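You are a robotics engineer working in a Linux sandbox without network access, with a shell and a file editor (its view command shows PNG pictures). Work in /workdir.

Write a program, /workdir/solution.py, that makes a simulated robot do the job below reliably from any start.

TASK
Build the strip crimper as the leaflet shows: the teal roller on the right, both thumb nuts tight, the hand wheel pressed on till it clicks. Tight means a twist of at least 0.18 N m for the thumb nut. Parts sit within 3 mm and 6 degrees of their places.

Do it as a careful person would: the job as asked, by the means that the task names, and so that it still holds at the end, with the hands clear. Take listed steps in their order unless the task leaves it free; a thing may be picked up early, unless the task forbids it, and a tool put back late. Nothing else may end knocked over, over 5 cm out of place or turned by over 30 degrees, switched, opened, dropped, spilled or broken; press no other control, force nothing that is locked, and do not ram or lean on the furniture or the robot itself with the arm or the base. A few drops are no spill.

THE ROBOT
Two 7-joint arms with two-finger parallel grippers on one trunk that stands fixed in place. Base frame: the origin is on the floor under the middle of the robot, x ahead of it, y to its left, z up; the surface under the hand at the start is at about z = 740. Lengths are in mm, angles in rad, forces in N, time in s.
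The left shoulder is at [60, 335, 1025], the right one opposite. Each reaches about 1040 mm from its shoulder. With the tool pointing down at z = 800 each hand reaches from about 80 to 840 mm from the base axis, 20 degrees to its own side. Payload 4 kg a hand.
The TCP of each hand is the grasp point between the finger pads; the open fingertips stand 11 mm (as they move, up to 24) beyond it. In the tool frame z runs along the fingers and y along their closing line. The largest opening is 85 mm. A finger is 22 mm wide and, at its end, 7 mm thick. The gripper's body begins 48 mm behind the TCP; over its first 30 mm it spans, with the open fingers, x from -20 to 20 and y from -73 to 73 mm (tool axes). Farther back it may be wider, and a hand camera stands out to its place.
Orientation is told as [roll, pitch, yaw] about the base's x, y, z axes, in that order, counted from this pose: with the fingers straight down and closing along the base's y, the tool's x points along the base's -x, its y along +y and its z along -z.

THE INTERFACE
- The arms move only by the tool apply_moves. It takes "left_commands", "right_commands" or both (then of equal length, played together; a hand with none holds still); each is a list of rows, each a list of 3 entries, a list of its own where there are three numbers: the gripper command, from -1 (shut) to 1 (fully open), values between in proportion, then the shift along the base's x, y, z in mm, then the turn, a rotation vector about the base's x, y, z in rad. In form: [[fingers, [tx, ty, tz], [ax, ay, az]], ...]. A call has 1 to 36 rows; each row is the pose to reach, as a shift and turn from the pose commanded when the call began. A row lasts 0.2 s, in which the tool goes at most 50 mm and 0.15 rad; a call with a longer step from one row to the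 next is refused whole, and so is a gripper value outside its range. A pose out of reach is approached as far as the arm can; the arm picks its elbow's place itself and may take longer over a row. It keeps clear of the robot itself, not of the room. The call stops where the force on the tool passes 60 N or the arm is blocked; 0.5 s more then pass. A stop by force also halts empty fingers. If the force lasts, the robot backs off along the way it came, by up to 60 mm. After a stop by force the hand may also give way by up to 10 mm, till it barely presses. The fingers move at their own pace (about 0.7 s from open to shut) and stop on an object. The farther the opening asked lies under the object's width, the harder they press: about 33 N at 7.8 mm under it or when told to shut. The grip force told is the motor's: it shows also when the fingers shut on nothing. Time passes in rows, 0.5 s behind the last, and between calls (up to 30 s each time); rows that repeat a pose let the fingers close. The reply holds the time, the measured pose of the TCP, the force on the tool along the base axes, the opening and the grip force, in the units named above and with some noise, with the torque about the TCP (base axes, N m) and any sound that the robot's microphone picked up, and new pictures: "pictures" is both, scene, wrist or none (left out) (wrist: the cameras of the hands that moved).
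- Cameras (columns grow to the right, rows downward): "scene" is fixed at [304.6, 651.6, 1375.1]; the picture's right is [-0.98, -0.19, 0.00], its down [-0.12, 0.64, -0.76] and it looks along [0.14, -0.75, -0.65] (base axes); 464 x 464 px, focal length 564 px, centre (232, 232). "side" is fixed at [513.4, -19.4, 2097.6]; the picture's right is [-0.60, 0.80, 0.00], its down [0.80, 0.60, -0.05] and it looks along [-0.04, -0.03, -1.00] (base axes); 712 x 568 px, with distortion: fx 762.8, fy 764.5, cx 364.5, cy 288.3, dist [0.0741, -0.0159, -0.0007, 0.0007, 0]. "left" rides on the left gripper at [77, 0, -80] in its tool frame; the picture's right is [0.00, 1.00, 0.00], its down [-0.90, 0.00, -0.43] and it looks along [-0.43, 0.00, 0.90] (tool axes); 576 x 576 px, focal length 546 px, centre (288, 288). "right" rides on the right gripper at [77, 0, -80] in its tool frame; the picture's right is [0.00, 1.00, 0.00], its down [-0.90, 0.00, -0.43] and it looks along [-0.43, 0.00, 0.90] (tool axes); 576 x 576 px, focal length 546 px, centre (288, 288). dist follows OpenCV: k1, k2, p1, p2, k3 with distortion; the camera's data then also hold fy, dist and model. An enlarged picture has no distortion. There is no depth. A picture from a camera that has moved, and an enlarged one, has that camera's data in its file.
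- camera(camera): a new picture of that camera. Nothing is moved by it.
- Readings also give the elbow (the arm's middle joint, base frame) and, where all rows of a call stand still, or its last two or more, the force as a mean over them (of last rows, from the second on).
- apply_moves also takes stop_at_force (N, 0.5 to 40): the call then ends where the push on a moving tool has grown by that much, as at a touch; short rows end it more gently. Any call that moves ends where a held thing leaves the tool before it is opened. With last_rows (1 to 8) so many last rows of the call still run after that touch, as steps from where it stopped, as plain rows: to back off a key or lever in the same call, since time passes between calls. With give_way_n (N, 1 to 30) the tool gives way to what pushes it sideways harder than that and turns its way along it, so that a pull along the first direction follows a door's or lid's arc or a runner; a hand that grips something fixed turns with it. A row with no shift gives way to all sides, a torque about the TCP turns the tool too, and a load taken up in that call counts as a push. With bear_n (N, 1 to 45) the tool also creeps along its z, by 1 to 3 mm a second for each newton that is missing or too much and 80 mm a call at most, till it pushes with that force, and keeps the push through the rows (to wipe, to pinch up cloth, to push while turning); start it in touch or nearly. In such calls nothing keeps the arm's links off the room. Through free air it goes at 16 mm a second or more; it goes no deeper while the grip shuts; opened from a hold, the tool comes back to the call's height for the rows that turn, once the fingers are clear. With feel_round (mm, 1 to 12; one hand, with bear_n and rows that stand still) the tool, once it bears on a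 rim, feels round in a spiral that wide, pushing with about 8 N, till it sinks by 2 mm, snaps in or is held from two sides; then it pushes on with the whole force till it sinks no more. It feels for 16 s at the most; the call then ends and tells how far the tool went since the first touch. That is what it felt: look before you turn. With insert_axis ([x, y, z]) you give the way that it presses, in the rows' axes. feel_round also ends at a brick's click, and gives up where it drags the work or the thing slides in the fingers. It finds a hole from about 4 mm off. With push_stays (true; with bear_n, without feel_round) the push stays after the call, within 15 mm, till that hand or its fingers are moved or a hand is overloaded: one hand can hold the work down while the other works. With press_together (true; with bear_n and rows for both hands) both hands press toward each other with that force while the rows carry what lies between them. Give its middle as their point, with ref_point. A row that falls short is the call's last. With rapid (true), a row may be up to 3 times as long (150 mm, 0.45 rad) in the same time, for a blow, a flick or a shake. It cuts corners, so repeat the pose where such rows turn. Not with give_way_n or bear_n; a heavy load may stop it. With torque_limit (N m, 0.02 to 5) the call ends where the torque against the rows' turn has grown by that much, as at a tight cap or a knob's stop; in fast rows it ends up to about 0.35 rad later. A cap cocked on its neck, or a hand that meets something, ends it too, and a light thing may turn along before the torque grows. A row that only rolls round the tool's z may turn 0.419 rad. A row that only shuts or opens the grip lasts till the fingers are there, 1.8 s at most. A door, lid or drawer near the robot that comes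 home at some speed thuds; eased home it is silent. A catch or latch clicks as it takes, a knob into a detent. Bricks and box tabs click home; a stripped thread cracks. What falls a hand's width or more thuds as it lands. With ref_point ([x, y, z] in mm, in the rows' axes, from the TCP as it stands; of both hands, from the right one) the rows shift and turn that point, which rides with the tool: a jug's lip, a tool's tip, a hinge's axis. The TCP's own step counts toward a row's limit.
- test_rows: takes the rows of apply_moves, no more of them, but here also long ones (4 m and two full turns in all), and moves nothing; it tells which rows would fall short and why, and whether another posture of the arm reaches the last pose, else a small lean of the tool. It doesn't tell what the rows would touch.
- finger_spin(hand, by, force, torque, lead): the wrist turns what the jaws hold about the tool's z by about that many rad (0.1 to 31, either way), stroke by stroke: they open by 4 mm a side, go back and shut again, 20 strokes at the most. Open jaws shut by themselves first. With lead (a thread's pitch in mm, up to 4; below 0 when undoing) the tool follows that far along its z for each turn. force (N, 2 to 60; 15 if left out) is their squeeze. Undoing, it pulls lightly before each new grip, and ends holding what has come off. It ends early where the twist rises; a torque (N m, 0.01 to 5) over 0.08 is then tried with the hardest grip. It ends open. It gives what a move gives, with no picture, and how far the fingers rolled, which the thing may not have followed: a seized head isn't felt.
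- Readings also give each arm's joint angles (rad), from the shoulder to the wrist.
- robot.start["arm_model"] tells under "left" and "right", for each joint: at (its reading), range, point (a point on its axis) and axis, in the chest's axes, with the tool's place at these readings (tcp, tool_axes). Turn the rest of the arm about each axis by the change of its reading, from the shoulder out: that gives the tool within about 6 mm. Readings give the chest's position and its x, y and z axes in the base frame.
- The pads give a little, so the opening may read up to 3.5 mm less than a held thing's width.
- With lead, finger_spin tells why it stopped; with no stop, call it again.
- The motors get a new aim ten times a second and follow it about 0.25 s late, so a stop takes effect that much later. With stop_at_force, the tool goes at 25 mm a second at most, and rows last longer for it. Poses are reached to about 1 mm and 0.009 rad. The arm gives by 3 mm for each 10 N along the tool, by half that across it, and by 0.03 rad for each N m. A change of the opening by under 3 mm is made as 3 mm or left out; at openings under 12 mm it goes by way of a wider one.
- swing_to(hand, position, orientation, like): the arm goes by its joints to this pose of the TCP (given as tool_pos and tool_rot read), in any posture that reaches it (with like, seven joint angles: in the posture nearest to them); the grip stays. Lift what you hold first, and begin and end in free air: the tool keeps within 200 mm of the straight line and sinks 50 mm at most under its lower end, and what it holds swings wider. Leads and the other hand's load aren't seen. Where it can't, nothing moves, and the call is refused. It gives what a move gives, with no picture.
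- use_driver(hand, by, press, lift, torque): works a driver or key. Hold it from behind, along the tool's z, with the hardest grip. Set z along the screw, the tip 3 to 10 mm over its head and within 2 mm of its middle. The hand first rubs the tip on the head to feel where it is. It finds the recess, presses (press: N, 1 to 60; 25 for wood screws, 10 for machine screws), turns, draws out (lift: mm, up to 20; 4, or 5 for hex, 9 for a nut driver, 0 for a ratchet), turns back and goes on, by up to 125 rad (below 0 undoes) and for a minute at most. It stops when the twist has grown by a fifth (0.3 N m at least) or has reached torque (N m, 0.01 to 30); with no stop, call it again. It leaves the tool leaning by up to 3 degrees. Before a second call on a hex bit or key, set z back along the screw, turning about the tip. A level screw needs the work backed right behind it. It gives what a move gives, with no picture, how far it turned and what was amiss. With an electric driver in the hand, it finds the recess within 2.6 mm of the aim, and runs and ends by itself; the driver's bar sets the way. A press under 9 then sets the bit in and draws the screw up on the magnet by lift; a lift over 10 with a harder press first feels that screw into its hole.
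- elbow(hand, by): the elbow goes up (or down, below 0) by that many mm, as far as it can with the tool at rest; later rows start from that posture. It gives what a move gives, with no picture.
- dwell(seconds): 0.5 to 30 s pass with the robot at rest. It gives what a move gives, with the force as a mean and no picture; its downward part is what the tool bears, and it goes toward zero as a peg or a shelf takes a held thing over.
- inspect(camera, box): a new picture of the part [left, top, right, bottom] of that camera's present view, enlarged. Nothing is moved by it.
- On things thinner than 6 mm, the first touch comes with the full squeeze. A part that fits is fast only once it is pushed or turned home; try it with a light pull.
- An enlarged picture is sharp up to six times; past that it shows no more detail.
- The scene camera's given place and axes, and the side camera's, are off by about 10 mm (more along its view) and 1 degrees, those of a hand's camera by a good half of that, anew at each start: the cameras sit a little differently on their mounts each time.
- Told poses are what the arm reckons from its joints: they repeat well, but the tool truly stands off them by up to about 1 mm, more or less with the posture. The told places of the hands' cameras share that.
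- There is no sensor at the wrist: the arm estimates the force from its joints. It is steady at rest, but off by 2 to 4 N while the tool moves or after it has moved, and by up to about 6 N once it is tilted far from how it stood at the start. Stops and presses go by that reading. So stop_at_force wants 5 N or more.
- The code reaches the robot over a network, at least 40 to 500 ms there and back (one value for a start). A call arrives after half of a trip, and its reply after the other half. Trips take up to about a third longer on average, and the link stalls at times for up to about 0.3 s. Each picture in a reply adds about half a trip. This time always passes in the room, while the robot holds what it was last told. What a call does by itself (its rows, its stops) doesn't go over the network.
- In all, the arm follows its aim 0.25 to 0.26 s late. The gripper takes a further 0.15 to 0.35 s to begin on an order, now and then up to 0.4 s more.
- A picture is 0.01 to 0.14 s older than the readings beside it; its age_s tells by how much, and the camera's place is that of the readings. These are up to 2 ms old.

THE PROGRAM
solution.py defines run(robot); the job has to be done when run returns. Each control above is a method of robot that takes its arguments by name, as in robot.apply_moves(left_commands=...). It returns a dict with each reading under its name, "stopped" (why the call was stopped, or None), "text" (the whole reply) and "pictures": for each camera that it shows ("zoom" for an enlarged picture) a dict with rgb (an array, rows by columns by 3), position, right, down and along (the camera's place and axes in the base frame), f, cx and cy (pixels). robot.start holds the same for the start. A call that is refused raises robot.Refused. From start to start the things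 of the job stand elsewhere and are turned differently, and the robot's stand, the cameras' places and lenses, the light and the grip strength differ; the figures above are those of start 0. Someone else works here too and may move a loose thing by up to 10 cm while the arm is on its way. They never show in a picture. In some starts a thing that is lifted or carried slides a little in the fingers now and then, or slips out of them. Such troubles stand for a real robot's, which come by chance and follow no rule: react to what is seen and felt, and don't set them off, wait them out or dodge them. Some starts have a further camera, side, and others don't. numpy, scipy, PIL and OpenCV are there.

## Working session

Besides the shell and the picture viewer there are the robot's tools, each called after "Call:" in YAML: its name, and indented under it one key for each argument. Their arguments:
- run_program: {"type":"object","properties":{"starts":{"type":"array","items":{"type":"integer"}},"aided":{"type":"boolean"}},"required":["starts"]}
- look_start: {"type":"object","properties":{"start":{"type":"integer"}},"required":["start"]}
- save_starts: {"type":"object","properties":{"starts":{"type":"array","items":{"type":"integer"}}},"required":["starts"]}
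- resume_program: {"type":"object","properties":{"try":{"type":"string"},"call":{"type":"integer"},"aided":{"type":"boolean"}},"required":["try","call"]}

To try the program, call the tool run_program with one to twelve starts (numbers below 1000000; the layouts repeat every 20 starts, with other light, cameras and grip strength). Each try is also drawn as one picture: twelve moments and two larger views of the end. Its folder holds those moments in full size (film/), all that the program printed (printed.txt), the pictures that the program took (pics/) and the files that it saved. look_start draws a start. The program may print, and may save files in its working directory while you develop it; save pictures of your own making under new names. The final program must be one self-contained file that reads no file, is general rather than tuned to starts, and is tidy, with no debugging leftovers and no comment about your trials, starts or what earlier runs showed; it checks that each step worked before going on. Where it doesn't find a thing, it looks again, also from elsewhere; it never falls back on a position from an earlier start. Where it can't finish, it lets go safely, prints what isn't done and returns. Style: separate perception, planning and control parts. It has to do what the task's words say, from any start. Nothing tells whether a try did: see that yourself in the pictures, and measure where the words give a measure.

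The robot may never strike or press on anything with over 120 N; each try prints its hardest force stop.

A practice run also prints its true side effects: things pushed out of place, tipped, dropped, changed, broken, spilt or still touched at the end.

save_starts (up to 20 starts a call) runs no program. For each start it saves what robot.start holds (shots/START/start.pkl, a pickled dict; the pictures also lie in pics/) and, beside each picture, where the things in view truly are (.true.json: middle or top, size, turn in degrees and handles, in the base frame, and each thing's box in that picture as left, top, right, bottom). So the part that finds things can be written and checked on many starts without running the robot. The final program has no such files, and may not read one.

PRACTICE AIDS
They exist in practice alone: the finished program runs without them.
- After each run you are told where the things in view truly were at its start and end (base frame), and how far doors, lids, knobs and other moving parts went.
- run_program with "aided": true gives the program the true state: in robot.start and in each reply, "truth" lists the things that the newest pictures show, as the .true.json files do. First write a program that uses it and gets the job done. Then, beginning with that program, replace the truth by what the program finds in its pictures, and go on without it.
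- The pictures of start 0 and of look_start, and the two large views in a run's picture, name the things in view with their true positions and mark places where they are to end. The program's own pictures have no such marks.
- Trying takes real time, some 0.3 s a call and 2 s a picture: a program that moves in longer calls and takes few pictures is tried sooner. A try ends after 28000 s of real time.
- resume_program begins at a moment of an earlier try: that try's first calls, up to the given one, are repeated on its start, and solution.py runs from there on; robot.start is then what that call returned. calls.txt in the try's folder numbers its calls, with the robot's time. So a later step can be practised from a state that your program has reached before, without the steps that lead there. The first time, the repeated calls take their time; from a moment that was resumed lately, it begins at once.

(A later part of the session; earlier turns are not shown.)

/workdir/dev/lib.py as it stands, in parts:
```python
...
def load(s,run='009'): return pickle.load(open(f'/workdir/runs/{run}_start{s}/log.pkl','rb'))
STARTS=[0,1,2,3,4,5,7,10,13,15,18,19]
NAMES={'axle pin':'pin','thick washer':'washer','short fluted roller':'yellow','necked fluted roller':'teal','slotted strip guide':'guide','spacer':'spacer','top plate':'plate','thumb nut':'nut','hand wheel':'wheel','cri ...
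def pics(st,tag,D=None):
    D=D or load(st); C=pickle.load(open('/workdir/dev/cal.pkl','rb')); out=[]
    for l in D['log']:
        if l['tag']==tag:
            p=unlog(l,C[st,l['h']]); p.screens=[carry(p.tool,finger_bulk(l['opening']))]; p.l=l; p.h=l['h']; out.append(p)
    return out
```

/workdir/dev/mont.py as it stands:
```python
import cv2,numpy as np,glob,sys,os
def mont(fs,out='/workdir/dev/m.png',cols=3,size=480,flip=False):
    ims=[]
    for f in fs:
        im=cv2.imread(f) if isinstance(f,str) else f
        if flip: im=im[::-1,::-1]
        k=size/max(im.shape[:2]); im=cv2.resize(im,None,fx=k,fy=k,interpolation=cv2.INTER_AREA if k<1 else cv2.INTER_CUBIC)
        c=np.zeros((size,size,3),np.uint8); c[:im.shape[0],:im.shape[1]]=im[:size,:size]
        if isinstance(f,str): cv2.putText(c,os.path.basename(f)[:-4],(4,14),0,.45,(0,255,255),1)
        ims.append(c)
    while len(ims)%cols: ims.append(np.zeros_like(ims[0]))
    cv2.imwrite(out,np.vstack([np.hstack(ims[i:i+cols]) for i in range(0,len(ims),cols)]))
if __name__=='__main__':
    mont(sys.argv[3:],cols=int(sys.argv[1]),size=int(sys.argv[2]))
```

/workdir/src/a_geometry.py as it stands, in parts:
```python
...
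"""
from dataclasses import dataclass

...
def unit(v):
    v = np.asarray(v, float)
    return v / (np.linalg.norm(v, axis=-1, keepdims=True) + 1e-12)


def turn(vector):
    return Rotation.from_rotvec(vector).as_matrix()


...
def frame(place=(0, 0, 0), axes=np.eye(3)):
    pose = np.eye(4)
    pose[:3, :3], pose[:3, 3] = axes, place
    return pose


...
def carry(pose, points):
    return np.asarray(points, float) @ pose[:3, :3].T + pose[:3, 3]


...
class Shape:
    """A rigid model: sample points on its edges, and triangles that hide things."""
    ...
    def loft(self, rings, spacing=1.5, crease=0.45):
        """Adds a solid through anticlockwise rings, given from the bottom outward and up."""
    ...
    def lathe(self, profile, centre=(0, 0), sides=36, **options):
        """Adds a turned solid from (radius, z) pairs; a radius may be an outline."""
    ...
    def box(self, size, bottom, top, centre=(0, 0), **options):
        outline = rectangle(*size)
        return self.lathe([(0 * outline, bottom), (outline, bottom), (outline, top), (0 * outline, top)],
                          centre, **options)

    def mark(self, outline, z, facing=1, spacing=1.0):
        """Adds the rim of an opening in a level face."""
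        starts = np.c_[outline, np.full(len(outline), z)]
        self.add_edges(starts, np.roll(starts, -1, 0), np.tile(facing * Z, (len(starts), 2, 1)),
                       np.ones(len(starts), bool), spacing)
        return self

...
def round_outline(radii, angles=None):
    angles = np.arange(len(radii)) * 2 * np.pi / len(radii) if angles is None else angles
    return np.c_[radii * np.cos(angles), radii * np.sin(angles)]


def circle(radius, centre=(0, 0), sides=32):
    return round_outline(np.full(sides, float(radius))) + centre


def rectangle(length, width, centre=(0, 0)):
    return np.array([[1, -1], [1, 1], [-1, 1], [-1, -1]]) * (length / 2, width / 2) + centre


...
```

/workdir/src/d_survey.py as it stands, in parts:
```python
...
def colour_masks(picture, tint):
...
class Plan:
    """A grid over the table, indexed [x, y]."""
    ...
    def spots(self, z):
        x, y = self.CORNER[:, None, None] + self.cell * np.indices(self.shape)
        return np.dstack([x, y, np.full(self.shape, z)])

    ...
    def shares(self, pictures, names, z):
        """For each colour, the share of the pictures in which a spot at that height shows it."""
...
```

```bash
cd /workdir; cat > src/b_parts.py <<'E'
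# =============================================================================
# Models of the gripper and of the things on the table
# =============================================================================

TABLE = 740.0
OPENINGS = (0, 12.2, 25.2, 42.3, 64.4, 85)
FINGER_COMMANDS = (-1, -0.7, -0.4, 0, 0.5, 1)
PAD_WIDTH, PAD_LENGTH, PAD_THICKNESS = 22.0, 37.5, 6.6
CAMERA_MOUNT = frame((77, 0, -80), np.array([Y, unit([-0.9029, 0, -0.4298]), unit([-0.4298, 0, 0.9029])]).T)
DOWN = np.diag([-1.0, 1.0, -1.0])

BASE_HEIGHT, AXLE_X, STUD_X, STUD_TOP, POCKET_Y = 24.0, 17.3, 58.0, 45.0, 36.0
PIN_TOP, NECK_TOP, POCKET_DEPTH = 32.0, 51.0, 10.0
TOOTH_PITCH = 2 * np.pi / 14
LEAFLET_WIDTH, LEAFLET_RUN, LEAFLET_RISE = 420.0, 145.0, 263.0
HOLDER_PLACES = ((-60, 70, 32), (-15, 70, 32))


def fingertip(opening):
    """How far the fingertips stand beyond the TCP."""
    return np.sqrt(57.15 ** 2 - ((opening - 11.3) / 2) ** 2) - 32.25


def finger_pads(opening):
    tip, corner = fingertip(opening), 4.85
    arc = np.linspace(0, np.pi / 2, 5)
    side = np.vstack([[PAD_WIDTH / 2, tip - PAD_LENGTH],
                      np.c_[PAD_WIDTH / 2 - corner * (1 - np.cos(arc)), tip - corner * (1 - np.sin(arc))]])
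    outline = np.vstack([side, side[::-1] * (-1, 1)])
    middle = 0 * outline + (0, tip - 10)
    inner, rubber, outer = opening / 2 + np.array([0, 1.5, PAD_THICKNESS])
    shape = Shape()
    for low, high in ((inner, rubber), (rubber, outer), (-rubber, -inner), (-outer, -rubber)):
        shape.loft([np.insert(ring, 1, y, axis=1)
                    for ring, y in ((middle, high), (outline, high), (outline, low), (middle, low))])
    return shape


def finger_screen(opening):
    """Triangles, in the tool frame, round all of the fingers that the camera sees."""
    tip, shape = fingertip(opening), Shape()
    for side in (-1, 1):
        for bottom, top, thickness in ((-PAD_LENGTH, 0.3, PAD_THICKNESS + 0.5), (-PAD_LENGTH, -8, 14), (-70, -30, 30)):
            shape.box((PAD_WIDTH + 0.6, thickness), tip + bottom, tip + top,
                      (0, side * (opening + thickness - 0.5) / 2), spacing=100)
    return shape.triangles


def box_surface(low, high, spacing):
    grid = np.stack(np.meshgrid(*(np.linspace(a, b, int((b - a) / spacing) + 2) for a, b in zip(low, high))), -1)
    return grid[((grid == low) | (grid == high)).any(-1)]


@cache
def gripper_points(opening, grip_width):
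    """Points on the fingers, and on the rest of the hand, as they close from an opening to a width."""
    tip, inner, half = fingertip(grip_width), opening / 2, PAD_WIDTH / 2
    fingers = np.vstack([box_surface((-half, grip_width / 2, tip - 15), (half, inner + PAD_THICKNESS, tip), 3),
                         box_surface((-half, inner, tip - 36), (half, inner + 13.5, tip - 10), 4)])
    links = box_surface((-19, inner - 4, -48), (19, inner + 30, tip - 36), 10)
    body = [box_surface(low, high, 12) for low, high in (
        ((-20, -73, -78), (20, 73, -44)), ((-45, -52, -190), (45, 52, -78)), ((-66, -32, -150), (-35, 32, -90)),
        ((40, -22, -120), (106, 22, -66)), ((40, -49, -190), (91, 49, -135)), ((-46, -46, -350), (46, 46, -190)))]
    return np.vstack([fingers, fingers * (1, -1, 1)]), np.vstack([links, links * (1, -1, 1), *body])


def roller_shape(bottom, necked):
    angles = TOOTH_PITCH * np.arange(14)[:, None] + [-0.133, -0.036, 0.036, 0.133]
    teeth, top = round_outline(np.tile([14.65, 18.5, 18.5, 14.65], 14), angles.ravel()), bottom + 22
    shape = Shape().lathe([(0 * teeth, bottom), (teeth, bottom), (teeth, top), (0 * teeth, top)])
    shape.mark(circle(4.3), bottom, -1)
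    if necked:
        return shape.lathe([(0, top), (8, top), (8, top + 23.5), (6.5, top + 25), (0, top + 25)])
    return shape.mark(circle(4.3), top)


def guide_shape():
    shape = Shape().box((23.5, 11.6), -18.7, 2.1)
    return shape.box((10.5, 11.6), 2.1, 18.7, (6.5, 0)).box((10.5, 11.6), 2.1, 18.7, (-6.5, 0))


def plate_shape():
    shape = Shape().box((144.3, 32.3), -2.5, 2.5)
    for x, radius in ((-STUD_X, 3.3), (-AXLE_X, 4.3), (AXLE_X, 8.35), (STUD_X, 3.3)):
        shape.mark(circle(radius, (x, 0)), 2.5).mark(circle(radius, (x, 0)), -2.5, -1)
    return shape


def wheel_shape():
    rim = round_outline(19.5 + 0.8 * np.cos(9 * np.arange(54) * 2 * np.pi / 54))
    return Shape().lathe([(0 * rim, -11), (12 * unit(rim), -11), (12 * unit(rim), -3), (rim, -3), (rim, 9),
                          (0.872 * rim, 11), (0 * rim, 11)], crease=0.7).mark(circle(8.2), -11, -1)


def base_shape():
    """The crimper's base; its origin is the middle of the top, and x runs to the right."""
    shape = Shape().box((156, 106), -18, 0, spacing=3).box((160, 110), -BASE_HEIGHT, -18, spacing=6)
    for side in (-1, 1):
        shape.mark(circle(4.3, (side * AXLE_X, 0)), 0).mark(rectangle(24.6, 12.6, (0, side * POCKET_Y)), 0)
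        shape.lathe([(0, 0), (3, 0), (3, STUD_TOP - 1), (2, STUD_TOP), (0, STUD_TOP)], (side * STUD_X, 0), 16, spacing=3)
    return shape


def leaflet_shape():
    """The origin is the middle of the leaflet's lower edge, and y runs away from the robot."""
    side = np.array([[0, 0], [LEAFLET_RUN, LEAFLET_RISE], [LEAFLET_RUN + 3, LEAFLET_RISE - 2], [3, 0]])
    middle, half = 0 * side + side.mean(0), LEAFLET_WIDTH / 2
    return Shape().loft([np.insert(ring, 0, x, axis=1) for ring, x in
                         ((middle, half), (side, half), (side, -half), (middle, -half))], spacing=6)


def board_shape(fixtures):
    shape = Shape().box((200, 220), 0, 8, spacing=5)
    for size, top, centre in fixtures:
        shape.box(size, 8, top, centre, spacing=3)
    return shape


def tube_shape(radius, half_height, bore, chamfer):
    return Shape().lathe([(bore + chamfer, -half_height), (radius, -half_height), (radius, half_height),
                          (bore + chamfer, half_height), (bore, half_height - chamfer),
                          (bore, chamfer - half_height), (bore + chamfer, -half_height)])


SHAPES = {
    'base': base_shape(),
    'leaflet': leaflet_shape(),
    'roller board': board_shape([((85, 30), 22, (-37.5, 70)), ((58, 10), 16, (53, 70))]),
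    'frame board': board_shape([((9, 54), 20, (-38, 65)), ((9, 54), 20, (38, 65))]),
    'pin': Shape().lathe([(0, -24), (2.8, -24), (4, -22.5), (4, 22.5), (2.8, 24), (0, 24)], sides=24),
    'washer': tube_shape(12, 2, 4.3, 0.5),
    'yellow roller': roller_shape(-11, False),
    'teal roller': roller_shape(-23.5, True),
    'guide': guide_shape(),
    'spacer': tube_shape(8, 13.5, 3.4, 0.8),
    'plate': plate_shape(),
    'nut': Shape().lathe([(3.3, -6.5), (7, -6.5), (7, -2.5), (13.1, -2.5), (13.1, 6.5), (3.3, 6.5), (3.3, -6.5)]),
    'wheel': wheel_shape()}


def all_round(count, width, phase=0.0, cost=0.0):
    return tuple((phase + 2 * np.pi * n / count, width, cost) for n in range(count))


@dataclass(frozen=True)
class Kind:
    """A kind of part. Its origin is its middle, and z points up once it is built in."""
    name: str
    colour: str
    areas: tuple      # least and greatest size of its patch in a picture
    height: float
    period: float     # the turn after which it looks the same; 0 if round
    reversible: bool
    grips: tuple      # each: the tool's yaw, the width held, a cost
    band: tuple       # the stretch of z that the pads may hold
    tip: float        # the z down to which the fingertips should reach
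    lean: float       # how far the tool may lean from the part's axis when building it in

    @property
    def shape(self):
        return SHAPES[self.name]


ROLLER_GRIPS = all_round(14, 36.3) + all_round(14, 37, TOOTH_PITCH / 2, 1.5)
KINDS = {kind.name: kind for kind in (
    Kind('pin', 'steel', (150, 400), 48, 0, True, all_round(24, 8), (-22, 22), 6, 1.4),
    Kind('washer', 'white', (350, 480), 4, 0, True, all_round(24, 24), (-2, 2), -3.3, 0.1),
    Kind('yellow roller', 'golden', (850, 1400), 22, TOOTH_PITCH, True, ROLLER_GRIPS, (-11, 11), -5, 0.45),
    Kind('teal roller', 'teal', (900, 1550), 47, TOOTH_PITCH, False, ROLLER_GRIPS, (-23.5, -1.5), -16, 0.45),
    Kind('guide', 'red', (290, 1050), 38, np.pi, False,
         all_round(2, 24, np.pi / 2) + all_round(2, 12, 0, 1.0), (-18, 18), 1, 0.45),
    Kind('spacer', 'black', (200, 480), 27, 0, True, all_round(24, 16), (-13, 13), -3, 0.45),
    Kind('plate', 'blue', (3200, 4700), 5, 2 * np.pi, True, all_round(2, 32.3), (-2.5, 2.5), -3.8, 0),
    Kind('nut', 'golden', (300, 600), 13, 0, False, all_round(24, 26), (-2.5, 6.5), -2, 0),
    Kind('wheel', 'orange', (750, 1350), 22, 2 * np.pi / 9, False, all_round(18, 39.4, np.pi / 18), (-3, 9), -3, 0))}


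@dataclass(frozen=True)
class Seat:
    """A part's place in the crimper, in the frame of the base."""
    label: str
    kind: Kind
    x: float
    y: float
    floor: float      # the height of the part's underside when it is home
    mouth: float      # the height at which it first meets the crimper
    over: str = None  # the built-in part that it goes over
    slack: float = 0  # how far above its place it may be let go

    def pose(self, spin=0.0):
        return frame((self.x, self.y, self.floor + self.kind.height / 2), turn(spin * Z))


STEPS = (
    Seat('left axle pin', KINDS['pin'], -AXLE_X, 0, PIN_TOP - 48, 0, slack=6),
    Seat('right axle pin', KINDS['pin'], AXLE_X, 0, PIN_TOP - 48, 0, slack=6),
    Seat('left washer', KINDS['washer'], -AXLE_X, 0, 0, PIN_TOP, 'left axle pin', 3),
    Seat('right washer', KINDS['washer'], AXLE_X, 0, 0, PIN_TOP, 'right axle pin', 3),
    Seat('yellow roller', KINDS['yellow roller'], -AXLE_X, 0, 4, PIN_TOP, 'left axle pin', 3),
    Seat('teal roller', KINDS['teal roller'], AXLE_X, 0, 4, PIN_TOP, 'right axle pin', 3),
    Seat('far strip guide', KINDS['guide'], 0, POCKET_Y, -POCKET_DEPTH, 0),
    Seat('near strip guide', KINDS['guide'], 0, -POCKET_Y, -POCKET_DEPTH, 0),
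    Seat('left spacer', KINDS['spacer'], -STUD_X, 0, 0, STUD_TOP, slack=3),
    Seat('right spacer', KINDS['spacer'], STUD_X, 0, 0, STUD_TOP, slack=3),
    Seat('top plate', KINDS['plate'], 0, 0, 27, NECK_TOP, slack=2),
    Seat('left thumb nut', KINDS['nut'], -STUD_X, 0, 32, STUD_TOP),
    Seat('right thumb nut', KINDS['nut'], STUD_X, 0, 32, STUD_TOP),
    Seat('hand wheel', KINDS['wheel'], AXLE_X, 0, 37, NECK_TOP, 'teal roller'))
E
sed -i 's/^from dataclasses import dataclass$/from dataclasses import dataclass\nfrom functools import cache/' src/a_geometry.py
sed -i '/^DOWN = np.diag/,+2d' src/f_arm.py; sed -i 's/finger_bulk/finger_screen/; s/:.yellow.,/:"yellow roller",/; s/:.teal.,/:"teal roller",/' dev/lib.py; head -12 src/f_arm.py; grep NAMES= dev/lib.py
cd dev; cat > t6.py <<'E'
from lib import *
LAY=pickle.load(open('layout.pkl','rb')); ims=[]
for st in STARTS:
    D=load(st); P=pics(st,'survey',D)
    for p in P:
        p.screens.append(carry(LAY[st]['leaflet'],SHAPES['leaflet'].triangles)); p.masks=colour_masks(p,LAY[st]['tint'][p.h])
    plan=Plan(4); w,t=plan.shares(P,('wood','table'),TABLE)
    m=cv2.morphologyEx((t>.6).astype(np.uint8),cv2.MORPH_OPEN,np.ones((5,5),np.uint8))
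    S=plan.spots(TABLE)[m>0]; S=S[S[:,0]<600]
    C=np.array([t['centre'] for t in D['truth'] if t['name'] in NAMES])
    print(st,S.min(0)[:2],S.max(0)[:2],C.min(0)[:2],C.max(0)[:2])
    ims.append((np.dstack([m,t,w])*255).clip(0,255).astype(np.uint8)[::-1,::-1])
cv2.imwrite('m.png',np.vstack([np.hstack(ims[i:i+4]) for i in(0,4,8)]))
E
python t6.py
```

```text
# =============================================================================
# Planning: what an arm can reach, and the ways between poses
# =============================================================================

def tool_axes(yaw, tilt=(0, 0, 0)):
    return turn(tilt) @ turn(yaw * Z) @ DOWN


def yaw_and_tilt(axes):
    tilt = turn_onto(-Z, axes[:, 2])
    return heading((turn(-tilt) @ axes @ DOWN)[:, 0]), tilt

NAMES={'axle pin':'pin','thick washer':'washer','short fluted roller':"yellow roller",'necked fluted roller':"teal roller",'slotted strip guide':'guide','spacer':'spacer','top plate':'plate','thumb nut':'nut','hand wheel':'wheel','crimper base':'base'}
0 [ 248. -644.] [596. 592.] [ 297. -350.] [599. 289.]
1 [ 200. -592.] [596. 640.] [ 233. -288.] [604. 362.]
2 [ 252. -700.] [596. 492.] [ 273. -508.] [601. 210.]
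3 [ 252. -692.] [596. 544.] [ 290. -381.] [597. 278.]
4 [ 248. -592.] [596. 644.] [ 293. -288.] [617. 364.]
5 [ 200. -700.] [596. 492.] [ 236. -437.] [538. 246.]
7 [ 352. -644.] [596. 592.] [ 392. -338.] [673. 290.]
10 [ 304. -692.] [596. 544.] [ 339. -383.] [739. 288.]
13 [ 300. -692.] [596. 544.] [ 356. -388.] [684. 357.]
15 [ 248. -692.] [596. 540.] [ 294. -482.] [549. 294.]
18 [ 248. -644.] [596. 592.] [ 293. -331.] [662. 291.]
19 [ 200. -592.] [596. 644.] [ 236. -292.] [479. 420.]
```

View /workdir/dev/m.png

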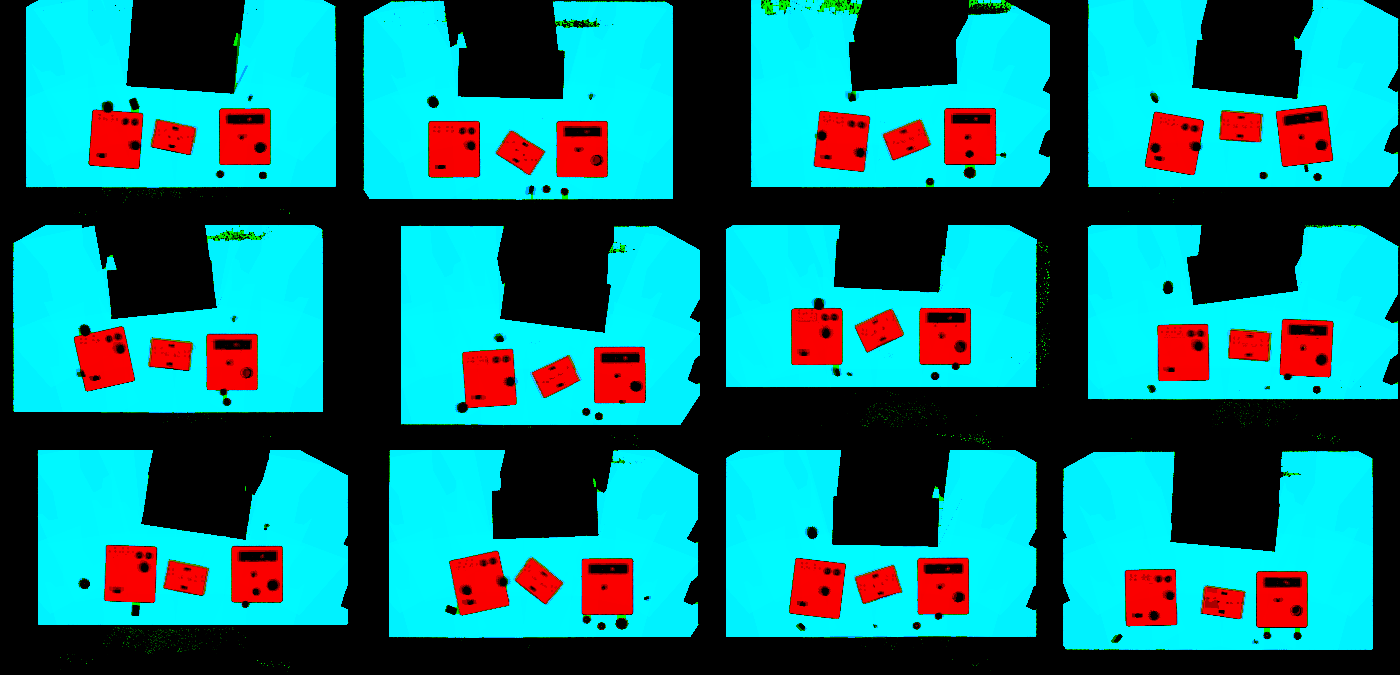

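```bash
cd /workdir && wc -l src/*.py dev/*.py && cat src/a_geometry.py src/b_parts.py
```

```text
  167 src/a_geometry.py
  208 src/b_parts.py
  186 src/c_fitting.py
  130 src/d_survey.py
  105 src/e_finding.py
   82 src/f_arm.py
   95 src/h_hand.py
   37 dev/base.py
    4 dev/build.py
   18 dev/fingers.py
   38 dev/fitbase.py
   51 dev/fitbase2.py
   78 dev/fitdims.py
   34 dev/fitfing.py
   31 dev/iksim.py
   30 dev/lib.py
   10 dev/mkcal.py
   14 dev/mont.py
   25 dev/t1.py
   34 dev/t2.py
   19 dev/t3.py
   20 dev/t4.py
   32 dev/t5.py
   13 dev/t6.py
   14 dev/truths.py
   53 dev/x_survey.py
 1528 total
"""Builds the strip crimper with a two-armed robot.

Parts are found by colour in the hand cameras' pictures and measured by fitting
edge models to enlarged views. Lengths are in mm, angles in rad, forces in N.
"""
from dataclasses import dataclass
from functools import cache

import cv2
import numpy as np
from scipy.spatial.transform import Rotation

# =============================================================================
# Geometry
# =============================================================================

X, Y, Z = np.eye(3)


def unit(v):
    v = np.asarray(v, float)
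    return v / (np.linalg.norm(v, axis=-1, keepdims=True) + 1e-12)


def turn(vector):
    return Rotation.from_rotvec(vector).as_matrix()


def turn_vector(matrix):
    return Rotation.from_matrix(matrix).as_rotvec()


def frame(place=(0, 0, 0), axes=np.eye(3)):
    pose = np.eye(4)
    pose[:3, :3], pose[:3, 3] = axes, place
    return pose


def inverse(pose):
    return frame(-pose[:3, :3].T @ pose[:3, 3], pose[:3, :3].T)


def carry(pose, points):
    return np.asarray(points, float) @ pose[:3, :3].T + pose[:3, 3]


def shifted(pose, by):
    return frame(pose[:3, 3] + by, pose[:3, :3])


def turned(pose, vector, about=None):
    about = pose[:3, 3] if about is None else about
    rotation = turn(vector)
    return frame(about + rotation @ (pose[:3, 3] - about), rotation @ pose[:3, :3])


def angle_between(a, b):
    return float(np.arccos(np.clip(unit(a) @ unit(b), -1, 1)))


def turn_onto(a, b):
    """The shortest turn that takes direction a to direction b."""
    axis = np.cross(a, b)
    if np.linalg.norm(axis) < 1e-9:
        axis = np.cross(a, X if abs(unit(a)[0]) < 0.9 else Y)
    return unit(axis) * angle_between(a, b)


def heading(direction):
    return float(np.arctan2(direction[1], direction[0]))


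def wrap(angle, period=2 * np.pi):
    return (angle + period / 2) % period - period / 2


class Shape:
    """A rigid model: sample points on its edges, and triangles that hide things."""

    def __init__(self):
        self.points, self.tangents = np.zeros((0, 3)), np.zeros((0, 3))
        self.normals, self.sharp = np.zeros((0, 2, 3)), np.zeros(0, bool)
        self.triangles = np.zeros((0, 3, 3))

    def add_edges(self, starts, ends, normals, sharp, spacing):
        counts = np.maximum(1, np.round(np.linalg.norm(ends - starts, axis=1) / spacing)).astype(int)
        index = np.repeat(np.arange(len(counts)), counts)
        share = np.concatenate([(np.arange(n) + 0.5) / n for n in counts])[:, None]
        self.points = np.vstack([self.points, starts[index] + share * (ends - starts)[index]])
        self.tangents = np.vstack([self.tangents, unit(ends - starts)[index]])
        self.normals = np.vstack([self.normals, normals[index]])
        self.sharp = np.concatenate([self.sharp, sharp[index]])

    def loft(self, rings, spacing=1.5, crease=0.45):
        """Adds a solid through anticlockwise rings, given from the bottom outward and up."""
        rings = np.asarray(rings, float)
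        a, d = rings[:-1], rings[1:]
        b, c = np.roll(a, -1, 1), np.roll(d, -1, 1)
        faces = unit(np.cross(c - a, d - b))
        triangles = np.concatenate([np.stack([a, b, c], 2), np.stack([a, c, d], 2)]).reshape(-1, 3, 3)
        area = np.linalg.norm(np.cross(*(triangles[:, 1:] - triangles[:, :1]).transpose(1, 0, 2)), axis=1)
        self.triangles = np.vstack([self.triangles, triangles[area > 1e-6]])
        for starts, ends, one, other in ((a, b, np.roll(faces, 1, 0), faces), (a, d, np.roll(faces, 1, 1), faces)):
            starts, ends, one, other = (v.reshape(-1, 3) for v in (starts, ends, one, other))
            bend = (one * other).sum(1)
            real = (np.linalg.norm(ends - starts, axis=1) > 1e-6) & (bend < 0.9999)
            self.add_edges(starts[real], ends[real], np.stack([one, other], 1)[real],
                           bend[real] < np.cos(crease), spacing)
        return self

    def lathe(self, profile, centre=(0, 0), sides=36, **options):
        """Adds a turned solid from (radius, z) pairs; a radius may be an outline."""
        circle = round_outline(np.ones(sides))
        rings = []
        for radius, z in profile:
            outline = radius * circle if np.isscalar(radius) else radius
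            rings.append(np.c_[outline + centre, np.full(len(outline), z)])
        return self.loft(rings, **options)

    def box(self, size, bottom, top, centre=(0, 0), **options):
        outline = rectangle(*size)
        return self.lathe([(0 * outline, bottom), (outline, bottom), (outline, top), (0 * outline, top)],
                          centre, **options)

    def mark(self, outline, z, facing=1, spacing=1.0):
        """Adds the rim of an opening in a level face."""
        starts = np.c_[outline, np.full(len(outline), z)]
        self.add_edges(starts, np.roll(starts, -1, 0), np.tile(facing * Z, (len(starts), 2, 1)),
                       np.ones(len(starts), bool), spacing)
        return self

    def visible_edges(self, pose, eye, screens=()):
        """Indices of the edge points seen from eye; screens are triangles in the base frame."""
        local_eye = carry(inverse(pose), eye)
        front = np.einsum('nkj,nj->nk', self.normals, local_eye - self.points) > 0
        drawn = np.flatnonzero((self.sharp & front.any(1)) | (front[:, 0] != front[:, 1]))
        lifted = self.points[drawn] + 0.08 * unit(self.normals[drawn].sum(1))
        seen = ~hidden(lifted, local_eye, self.triangles)
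        for triangles in screens:
            seen &= ~hidden(carry(pose, lifted), eye, triangles)
        return drawn[seen]


def round_outline(radii, angles=None):
    angles = np.arange(len(radii)) * 2 * np.pi / len(radii) if angles is None else angles
    return np.c_[radii * np.cos(angles), radii * np.sin(angles)]


def circle(radius, centre=(0, 0), sides=32):
    return round_outline(np.full(sides, float(radius))) + centre


def rectangle(length, width, centre=(0, 0)):
    return np.array([[1, -1], [1, 1], [-1, 1], [-1, -1]]) * (length / 2, width / 2) + centre


def hidden(points, eye, triangles):
    """Which points lie behind any of the triangles as seen from eye."""
    if not len(triangles) or not len(points):
        return np.zeros(len(points), bool)
    a, b, c = (triangles - eye).transpose(1, 0, 2)
    volume = (np.cross(a, b) * c).sum(1)
    facing = volume < -1e-9
    rays = (points - eye).astype(np.float32)
    shares = [rays @ (np.cross(p, q)[facing] / volume[facing, None]).T.astype(np.float32)
              for p, q in ((a, b), (b, c), (c, a))]
    return ((shares[0] >= 0) & (shares[1] >= 0) & (shares[2] >= 0) & (sum(shares) > 1.0005)).any(1)
# =============================================================================
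# Models of the gripper and of the things on the table
# =============================================================================

TABLE = 740.0
OPENINGS = (0, 12.2, 25.2, 42.3, 64.4, 85)
FINGER_COMMANDS = (-1, -0.7, -0.4, 0, 0.5, 1)
PAD_WIDTH, PAD_LENGTH, PAD_THICKNESS = 22.0, 37.5, 6.6
CAMERA_MOUNT = frame((77, 0, -80), np.array([Y, unit([-0.9029, 0, -0.4298]), unit([-0.4298, 0, 0.9029])]).T)
DOWN = np.diag([-1.0, 1.0, -1.0])

BASE_HEIGHT, AXLE_X, STUD_X, STUD_TOP, POCKET_Y = 24.0, 17.3, 58.0, 45.0, 36.0
PIN_TOP, NECK_TOP, POCKET_DEPTH = 32.0, 51.0, 10.0
TOOTH_PITCH = 2 * np.pi / 14
LEAFLET_WIDTH, LEAFLET_RUN, LEAFLET_RISE = 420.0, 145.0, 263.0
HOLDER_PLACES = ((-60, 70, 32), (-15, 70, 32))


def fingertip(opening):
    """How far the fingertips stand beyond the TCP."""
    return np.sqrt(57.15 ** 2 - ((opening - 11.3) / 2) ** 2) - 32.25


def finger_pads(opening):
    tip, corner = fingertip(opening), 4.85
    arc = np.linspace(0, np.pi / 2, 5)
    side = np.vstack([[PAD_WIDTH / 2, tip - PAD_LENGTH],
                      np.c_[PAD_WIDTH / 2 - corner * (1 - np.cos(arc)), tip - corner * (1 - np.sin(arc))]])
    outline = np.vstack([side, side[::-1] * (-1, 1)])
    middle = 0 * outline + (0, tip - 10)
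    inner, rubber, outer = opening / 2 + np.array([0, 1.5, PAD_THICKNESS])
    shape = Shape()
    for low, high in ((inner, rubber), (rubber, outer), (-rubber, -inner), (-outer, -rubber)):
        shape.loft([np.insert(ring, 1, y, axis=1)
                    for ring, y in ((middle, high), (outline, high), (outline, low), (middle, low))])
    return shape


def finger_screen(opening):
    """Triangles, in the tool frame, round all of the fingers that the camera sees."""
    tip, shape = fingertip(opening), Shape()
    for side in (-1, 1):
        for bottom, top, thickness in ((-PAD_LENGTH, 0.3, PAD_THICKNESS + 0.5), (-PAD_LENGTH, -8, 14), (-70, -30, 30)):
            shape.box((PAD_WIDTH + 0.6, thickness), tip + bottom, tip + top,
                      (0, side * (opening + thickness - 0.5) / 2), spacing=100)
    return shape.triangles


def box_surface(low, high, spacing):
    grid = np.stack(np.meshgrid(*(np.linspace(a, b, int((b - a) / spacing) + 2) for a, b in zip(low, high))), -1)
    return grid[((grid == low) | (grid == high)).any(-1)]


@cache
def gripper_points(opening, grip_width):
    """Points on the fingers, and on the rest of the hand, as they close from an opening to a width."""
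    tip, inner, half = fingertip(grip_width), opening / 2, PAD_WIDTH / 2
    fingers = np.vstack([box_surface((-half, grip_width / 2, tip - 15), (half, inner + PAD_THICKNESS, tip), 3),
                         box_surface((-half, inner, tip - 36), (half, inner + 13.5, tip - 10), 4)])
    links = box_surface((-19, inner - 4, -48), (19, inner + 30, tip - 36), 10)
    body = [box_surface(low, high, 12) for low, high in (
        ((-20, -73, -78), (20, 73, -44)), ((-45, -52, -190), (45, 52, -78)), ((-66, -32, -150), (-35, 32, -90)),
        ((40, -22, -120), (106, 22, -66)), ((40, -49, -190), (91, 49, -135)), ((-46, -46, -350), (46, 46, -190)))]
    return np.vstack([fingers, fingers * (1, -1, 1)]), np.vstack([links, links * (1, -1, 1), *body])


def roller_shape(bottom, necked):
    angles = TOOTH_PITCH * np.arange(14)[:, None] + [-0.133, -0.036, 0.036, 0.133]
    teeth, top = round_outline(np.tile([14.65, 18.5, 18.5, 14.65], 14), angles.ravel()), bottom + 22
    shape = Shape().lathe([(0 * teeth, bottom), (teeth, bottom), (teeth, top), (0 * teeth, top)])
    shape.mark(circle(4.3), bottom, -1)
    if necked:
        return shape.lathe([(0, top), (8, top), (8, top + 23.5), (6.5, top + 25), (0, top + 25)])
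    return shape.mark(circle(4.3), top)


def guide_shape():
    shape = Shape().box((23.5, 11.6), -18.7, 2.1)
    return shape.box((10.5, 11.6), 2.1, 18.7, (6.5, 0)).box((10.5, 11.6), 2.1, 18.7, (-6.5, 0))


def plate_shape():
    shape = Shape().box((144.3, 32.3), -2.5, 2.5)
    for x, radius in ((-STUD_X, 3.3), (-AXLE_X, 4.3), (AXLE_X, 8.35), (STUD_X, 3.3)):
        shape.mark(circle(radius, (x, 0)), 2.5).mark(circle(radius, (x, 0)), -2.5, -1)
    return shape


def wheel_shape():
    rim = round_outline(19.5 + 0.8 * np.cos(9 * np.arange(54) * 2 * np.pi / 54))
    return Shape().lathe([(0 * rim, -11), (12 * unit(rim), -11), (12 * unit(rim), -3), (rim, -3), (rim, 9),
                          (0.872 * rim, 11), (0 * rim, 11)], crease=0.7).mark(circle(8.2), -11, -1)


def base_shape():
    """The crimper's base; its origin is the middle of the top, and x runs to the right."""
    shape = Shape().box((156, 106), -18, 0, spacing=3).box((160, 110), -BASE_HEIGHT, -18, spacing=6)
    for side in (-1, 1):
        shape.mark(circle(4.3, (side * AXLE_X, 0)), 0).mark(rectangle(24.6, 12.6, (0, side * POCKET_Y)), 0)
        shape.lathe([(0, 0), (3, 0), (3, STUD_TOP - 1), (2, STUD_TOP), (0, STUD_TOP)], (side * STUD_X, 0), 16, spacing=3)
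    return shape


def leaflet_shape():
    """The origin is the middle of the leaflet's lower edge, and y runs away from the robot."""
    side = np.array([[0, 0], [LEAFLET_RUN, LEAFLET_RISE], [LEAFLET_RUN + 3, LEAFLET_RISE - 2], [3, 0]])
    middle, half = 0 * side + side.mean(0), LEAFLET_WIDTH / 2
    return Shape().loft([np.insert(ring, 0, x, axis=1) for ring, x in
                         ((middle, half), (side, half), (side, -half), (middle, -half))], spacing=6)


def board_shape(fixtures):
    shape = Shape().box((200, 220), 0, 8, spacing=5)
    for size, top, centre in fixtures:
        shape.box(size, 8, top, centre, spacing=3)
    return shape


def tube_shape(radius, half_height, bore, chamfer):
    return Shape().lathe([(bore + chamfer, -half_height), (radius, -half_height), (radius, half_height),
                          (bore + chamfer, half_height), (bore, half_height - chamfer),
                          (bore, chamfer - half_height), (bore + chamfer, -half_height)])


SHAPES = {
    'base': base_shape(),
    'leaflet': leaflet_shape(),
    'roller board': board_shape([((85, 30), 22, (-37.5, 70)), ((58, 10), 16, (53, 70))]),
    'frame board': board_shape([((9, 54), 20, (-38, 65)), ((9, 54), 20, (38, 65))]),
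    'pin': Shape().lathe([(0, -24), (2.8, -24), (4, -22.5), (4, 22.5), (2.8, 24), (0, 24)], sides=24),
    'washer': tube_shape(12, 2, 4.3, 0.5),
    'yellow roller': roller_shape(-11, False),
    'teal roller': roller_shape(-23.5, True),
    'guide': guide_shape(),
    'spacer': tube_shape(8, 13.5, 3.4, 0.8),
    'plate': plate_shape(),
    'nut': Shape().lathe([(3.3, -6.5), (7, -6.5), (7, -2.5), (13.1, -2.5), (13.1, 6.5), (3.3, 6.5), (3.3, -6.5)]),
    'wheel': wheel_shape()}


def all_round(count, width, phase=0.0, cost=0.0):
    return tuple((phase + 2 * np.pi * n / count, width, cost) for n in range(count))


@dataclass(frozen=True)
class Kind:
    """A kind of part. Its origin is its middle, and z points up once it is built in."""
    name: str
    colour: str
    areas: tuple      # least and greatest size of its patch in a picture
    height: float
    period: float     # the turn after which it looks the same; 0 if round
    reversible: bool
    grips: tuple      # each: the tool's yaw, the width held, a cost
    band: tuple       # the stretch of z that the pads may hold
    tip: float        # the z down to which the fingertips should reach
    lean: float       # how far the tool may lean from the part's axis when building it in

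    @property
    def shape(self):
        return SHAPES[self.name]


ROLLER_GRIPS = all_round(14, 36.3) + all_round(14, 37, TOOTH_PITCH / 2, 1.5)
KINDS = {kind.name: kind for kind in (
    Kind('pin', 'steel', (150, 400), 48, 0, True, all_round(24, 8), (-22, 22), 6, 1.4),
    Kind('washer', 'white', (350, 480), 4, 0, True, all_round(24, 24), (-2, 2), -3.3, 0.1),
    Kind('yellow roller', 'golden', (850, 1400), 22, TOOTH_PITCH, True, ROLLER_GRIPS, (-11, 11), -5, 0.45),
    Kind('teal roller', 'teal', (900, 1550), 47, TOOTH_PITCH, False, ROLLER_GRIPS, (-23.5, -1.5), -16, 0.45),
    Kind('guide', 'red', (290, 1050), 38, np.pi, False,
         all_round(2, 24, np.pi / 2) + all_round(2, 12, 0, 1.0), (-18, 18), 1, 0.45),
    Kind('spacer', 'black', (200, 480), 27, 0, True, all_round(24, 16), (-13, 13), -3, 0.45),
    Kind('plate', 'blue', (3200, 4700), 5, 2 * np.pi, True, all_round(2, 32.3), (-2.5, 2.5), -3.8, 0),
    Kind('nut', 'golden', (300, 600), 13, 0, False, all_round(24, 26), (-2.5, 6.5), -2, 0),
    Kind('wheel', 'orange', (750, 1350), 22, 2 * np.pi / 9, False, all_round(18, 39.4, np.pi / 18), (-3, 9), -3, 0))}


@dataclass(frozen=True)
class Seat:
    """A part's place in the crimper, in the frame of the base."""
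    label: str
    kind: Kind
    x: float
    y: float
    floor: float      # the height of the part's underside when it is home
    mouth: float      # the height at which it first meets the crimper
    over: str = None  # the built-in part that it goes over
    slack: float = 0  # how far above its place it may be let go

    def pose(self, spin=0.0):
        return frame((self.x, self.y, self.floor + self.kind.height / 2), turn(spin * Z))


STEPS = (
    Seat('left axle pin', KINDS['pin'], -AXLE_X, 0, PIN_TOP - 48, 0, slack=6),
    Seat('right axle pin', KINDS['pin'], AXLE_X, 0, PIN_TOP - 48, 0, slack=6),
    Seat('left washer', KINDS['washer'], -AXLE_X, 0, 0, PIN_TOP, 'left axle pin', 3),
    Seat('right washer', KINDS['washer'], AXLE_X, 0, 0, PIN_TOP, 'right axle pin', 3),
    Seat('yellow roller', KINDS['yellow roller'], -AXLE_X, 0, 4, PIN_TOP, 'left axle pin', 3),
    Seat('teal roller', KINDS['teal roller'], AXLE_X, 0, 4, PIN_TOP, 'right axle pin', 3),
    Seat('far strip guide', KINDS['guide'], 0, POCKET_Y, -POCKET_DEPTH, 0),
    Seat('near strip guide', KINDS['guide'], 0, -POCKET_Y, -POCKET_DEPTH, 0),
    Seat('left spacer', KINDS['spacer'], -STUD_X, 0, 0, STUD_TOP, slack=3),
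    Seat('right spacer', KINDS['spacer'], STUD_X, 0, 0, STUD_TOP, slack=3),
    Seat('top plate', KINDS['plate'], 0, 0, 27, NECK_TOP, slack=2),
    Seat('left thumb nut', KINDS['nut'], -STUD_X, 0, 32, STUD_TOP),
    Seat('right thumb nut', KINDS['nut'], STUD_X, 0, 32, STUD_TOP),
    Seat('hand wheel', KINDS['wheel'], AXLE_X, 0, 37, NECK_TOP, 'teal roller'))
```

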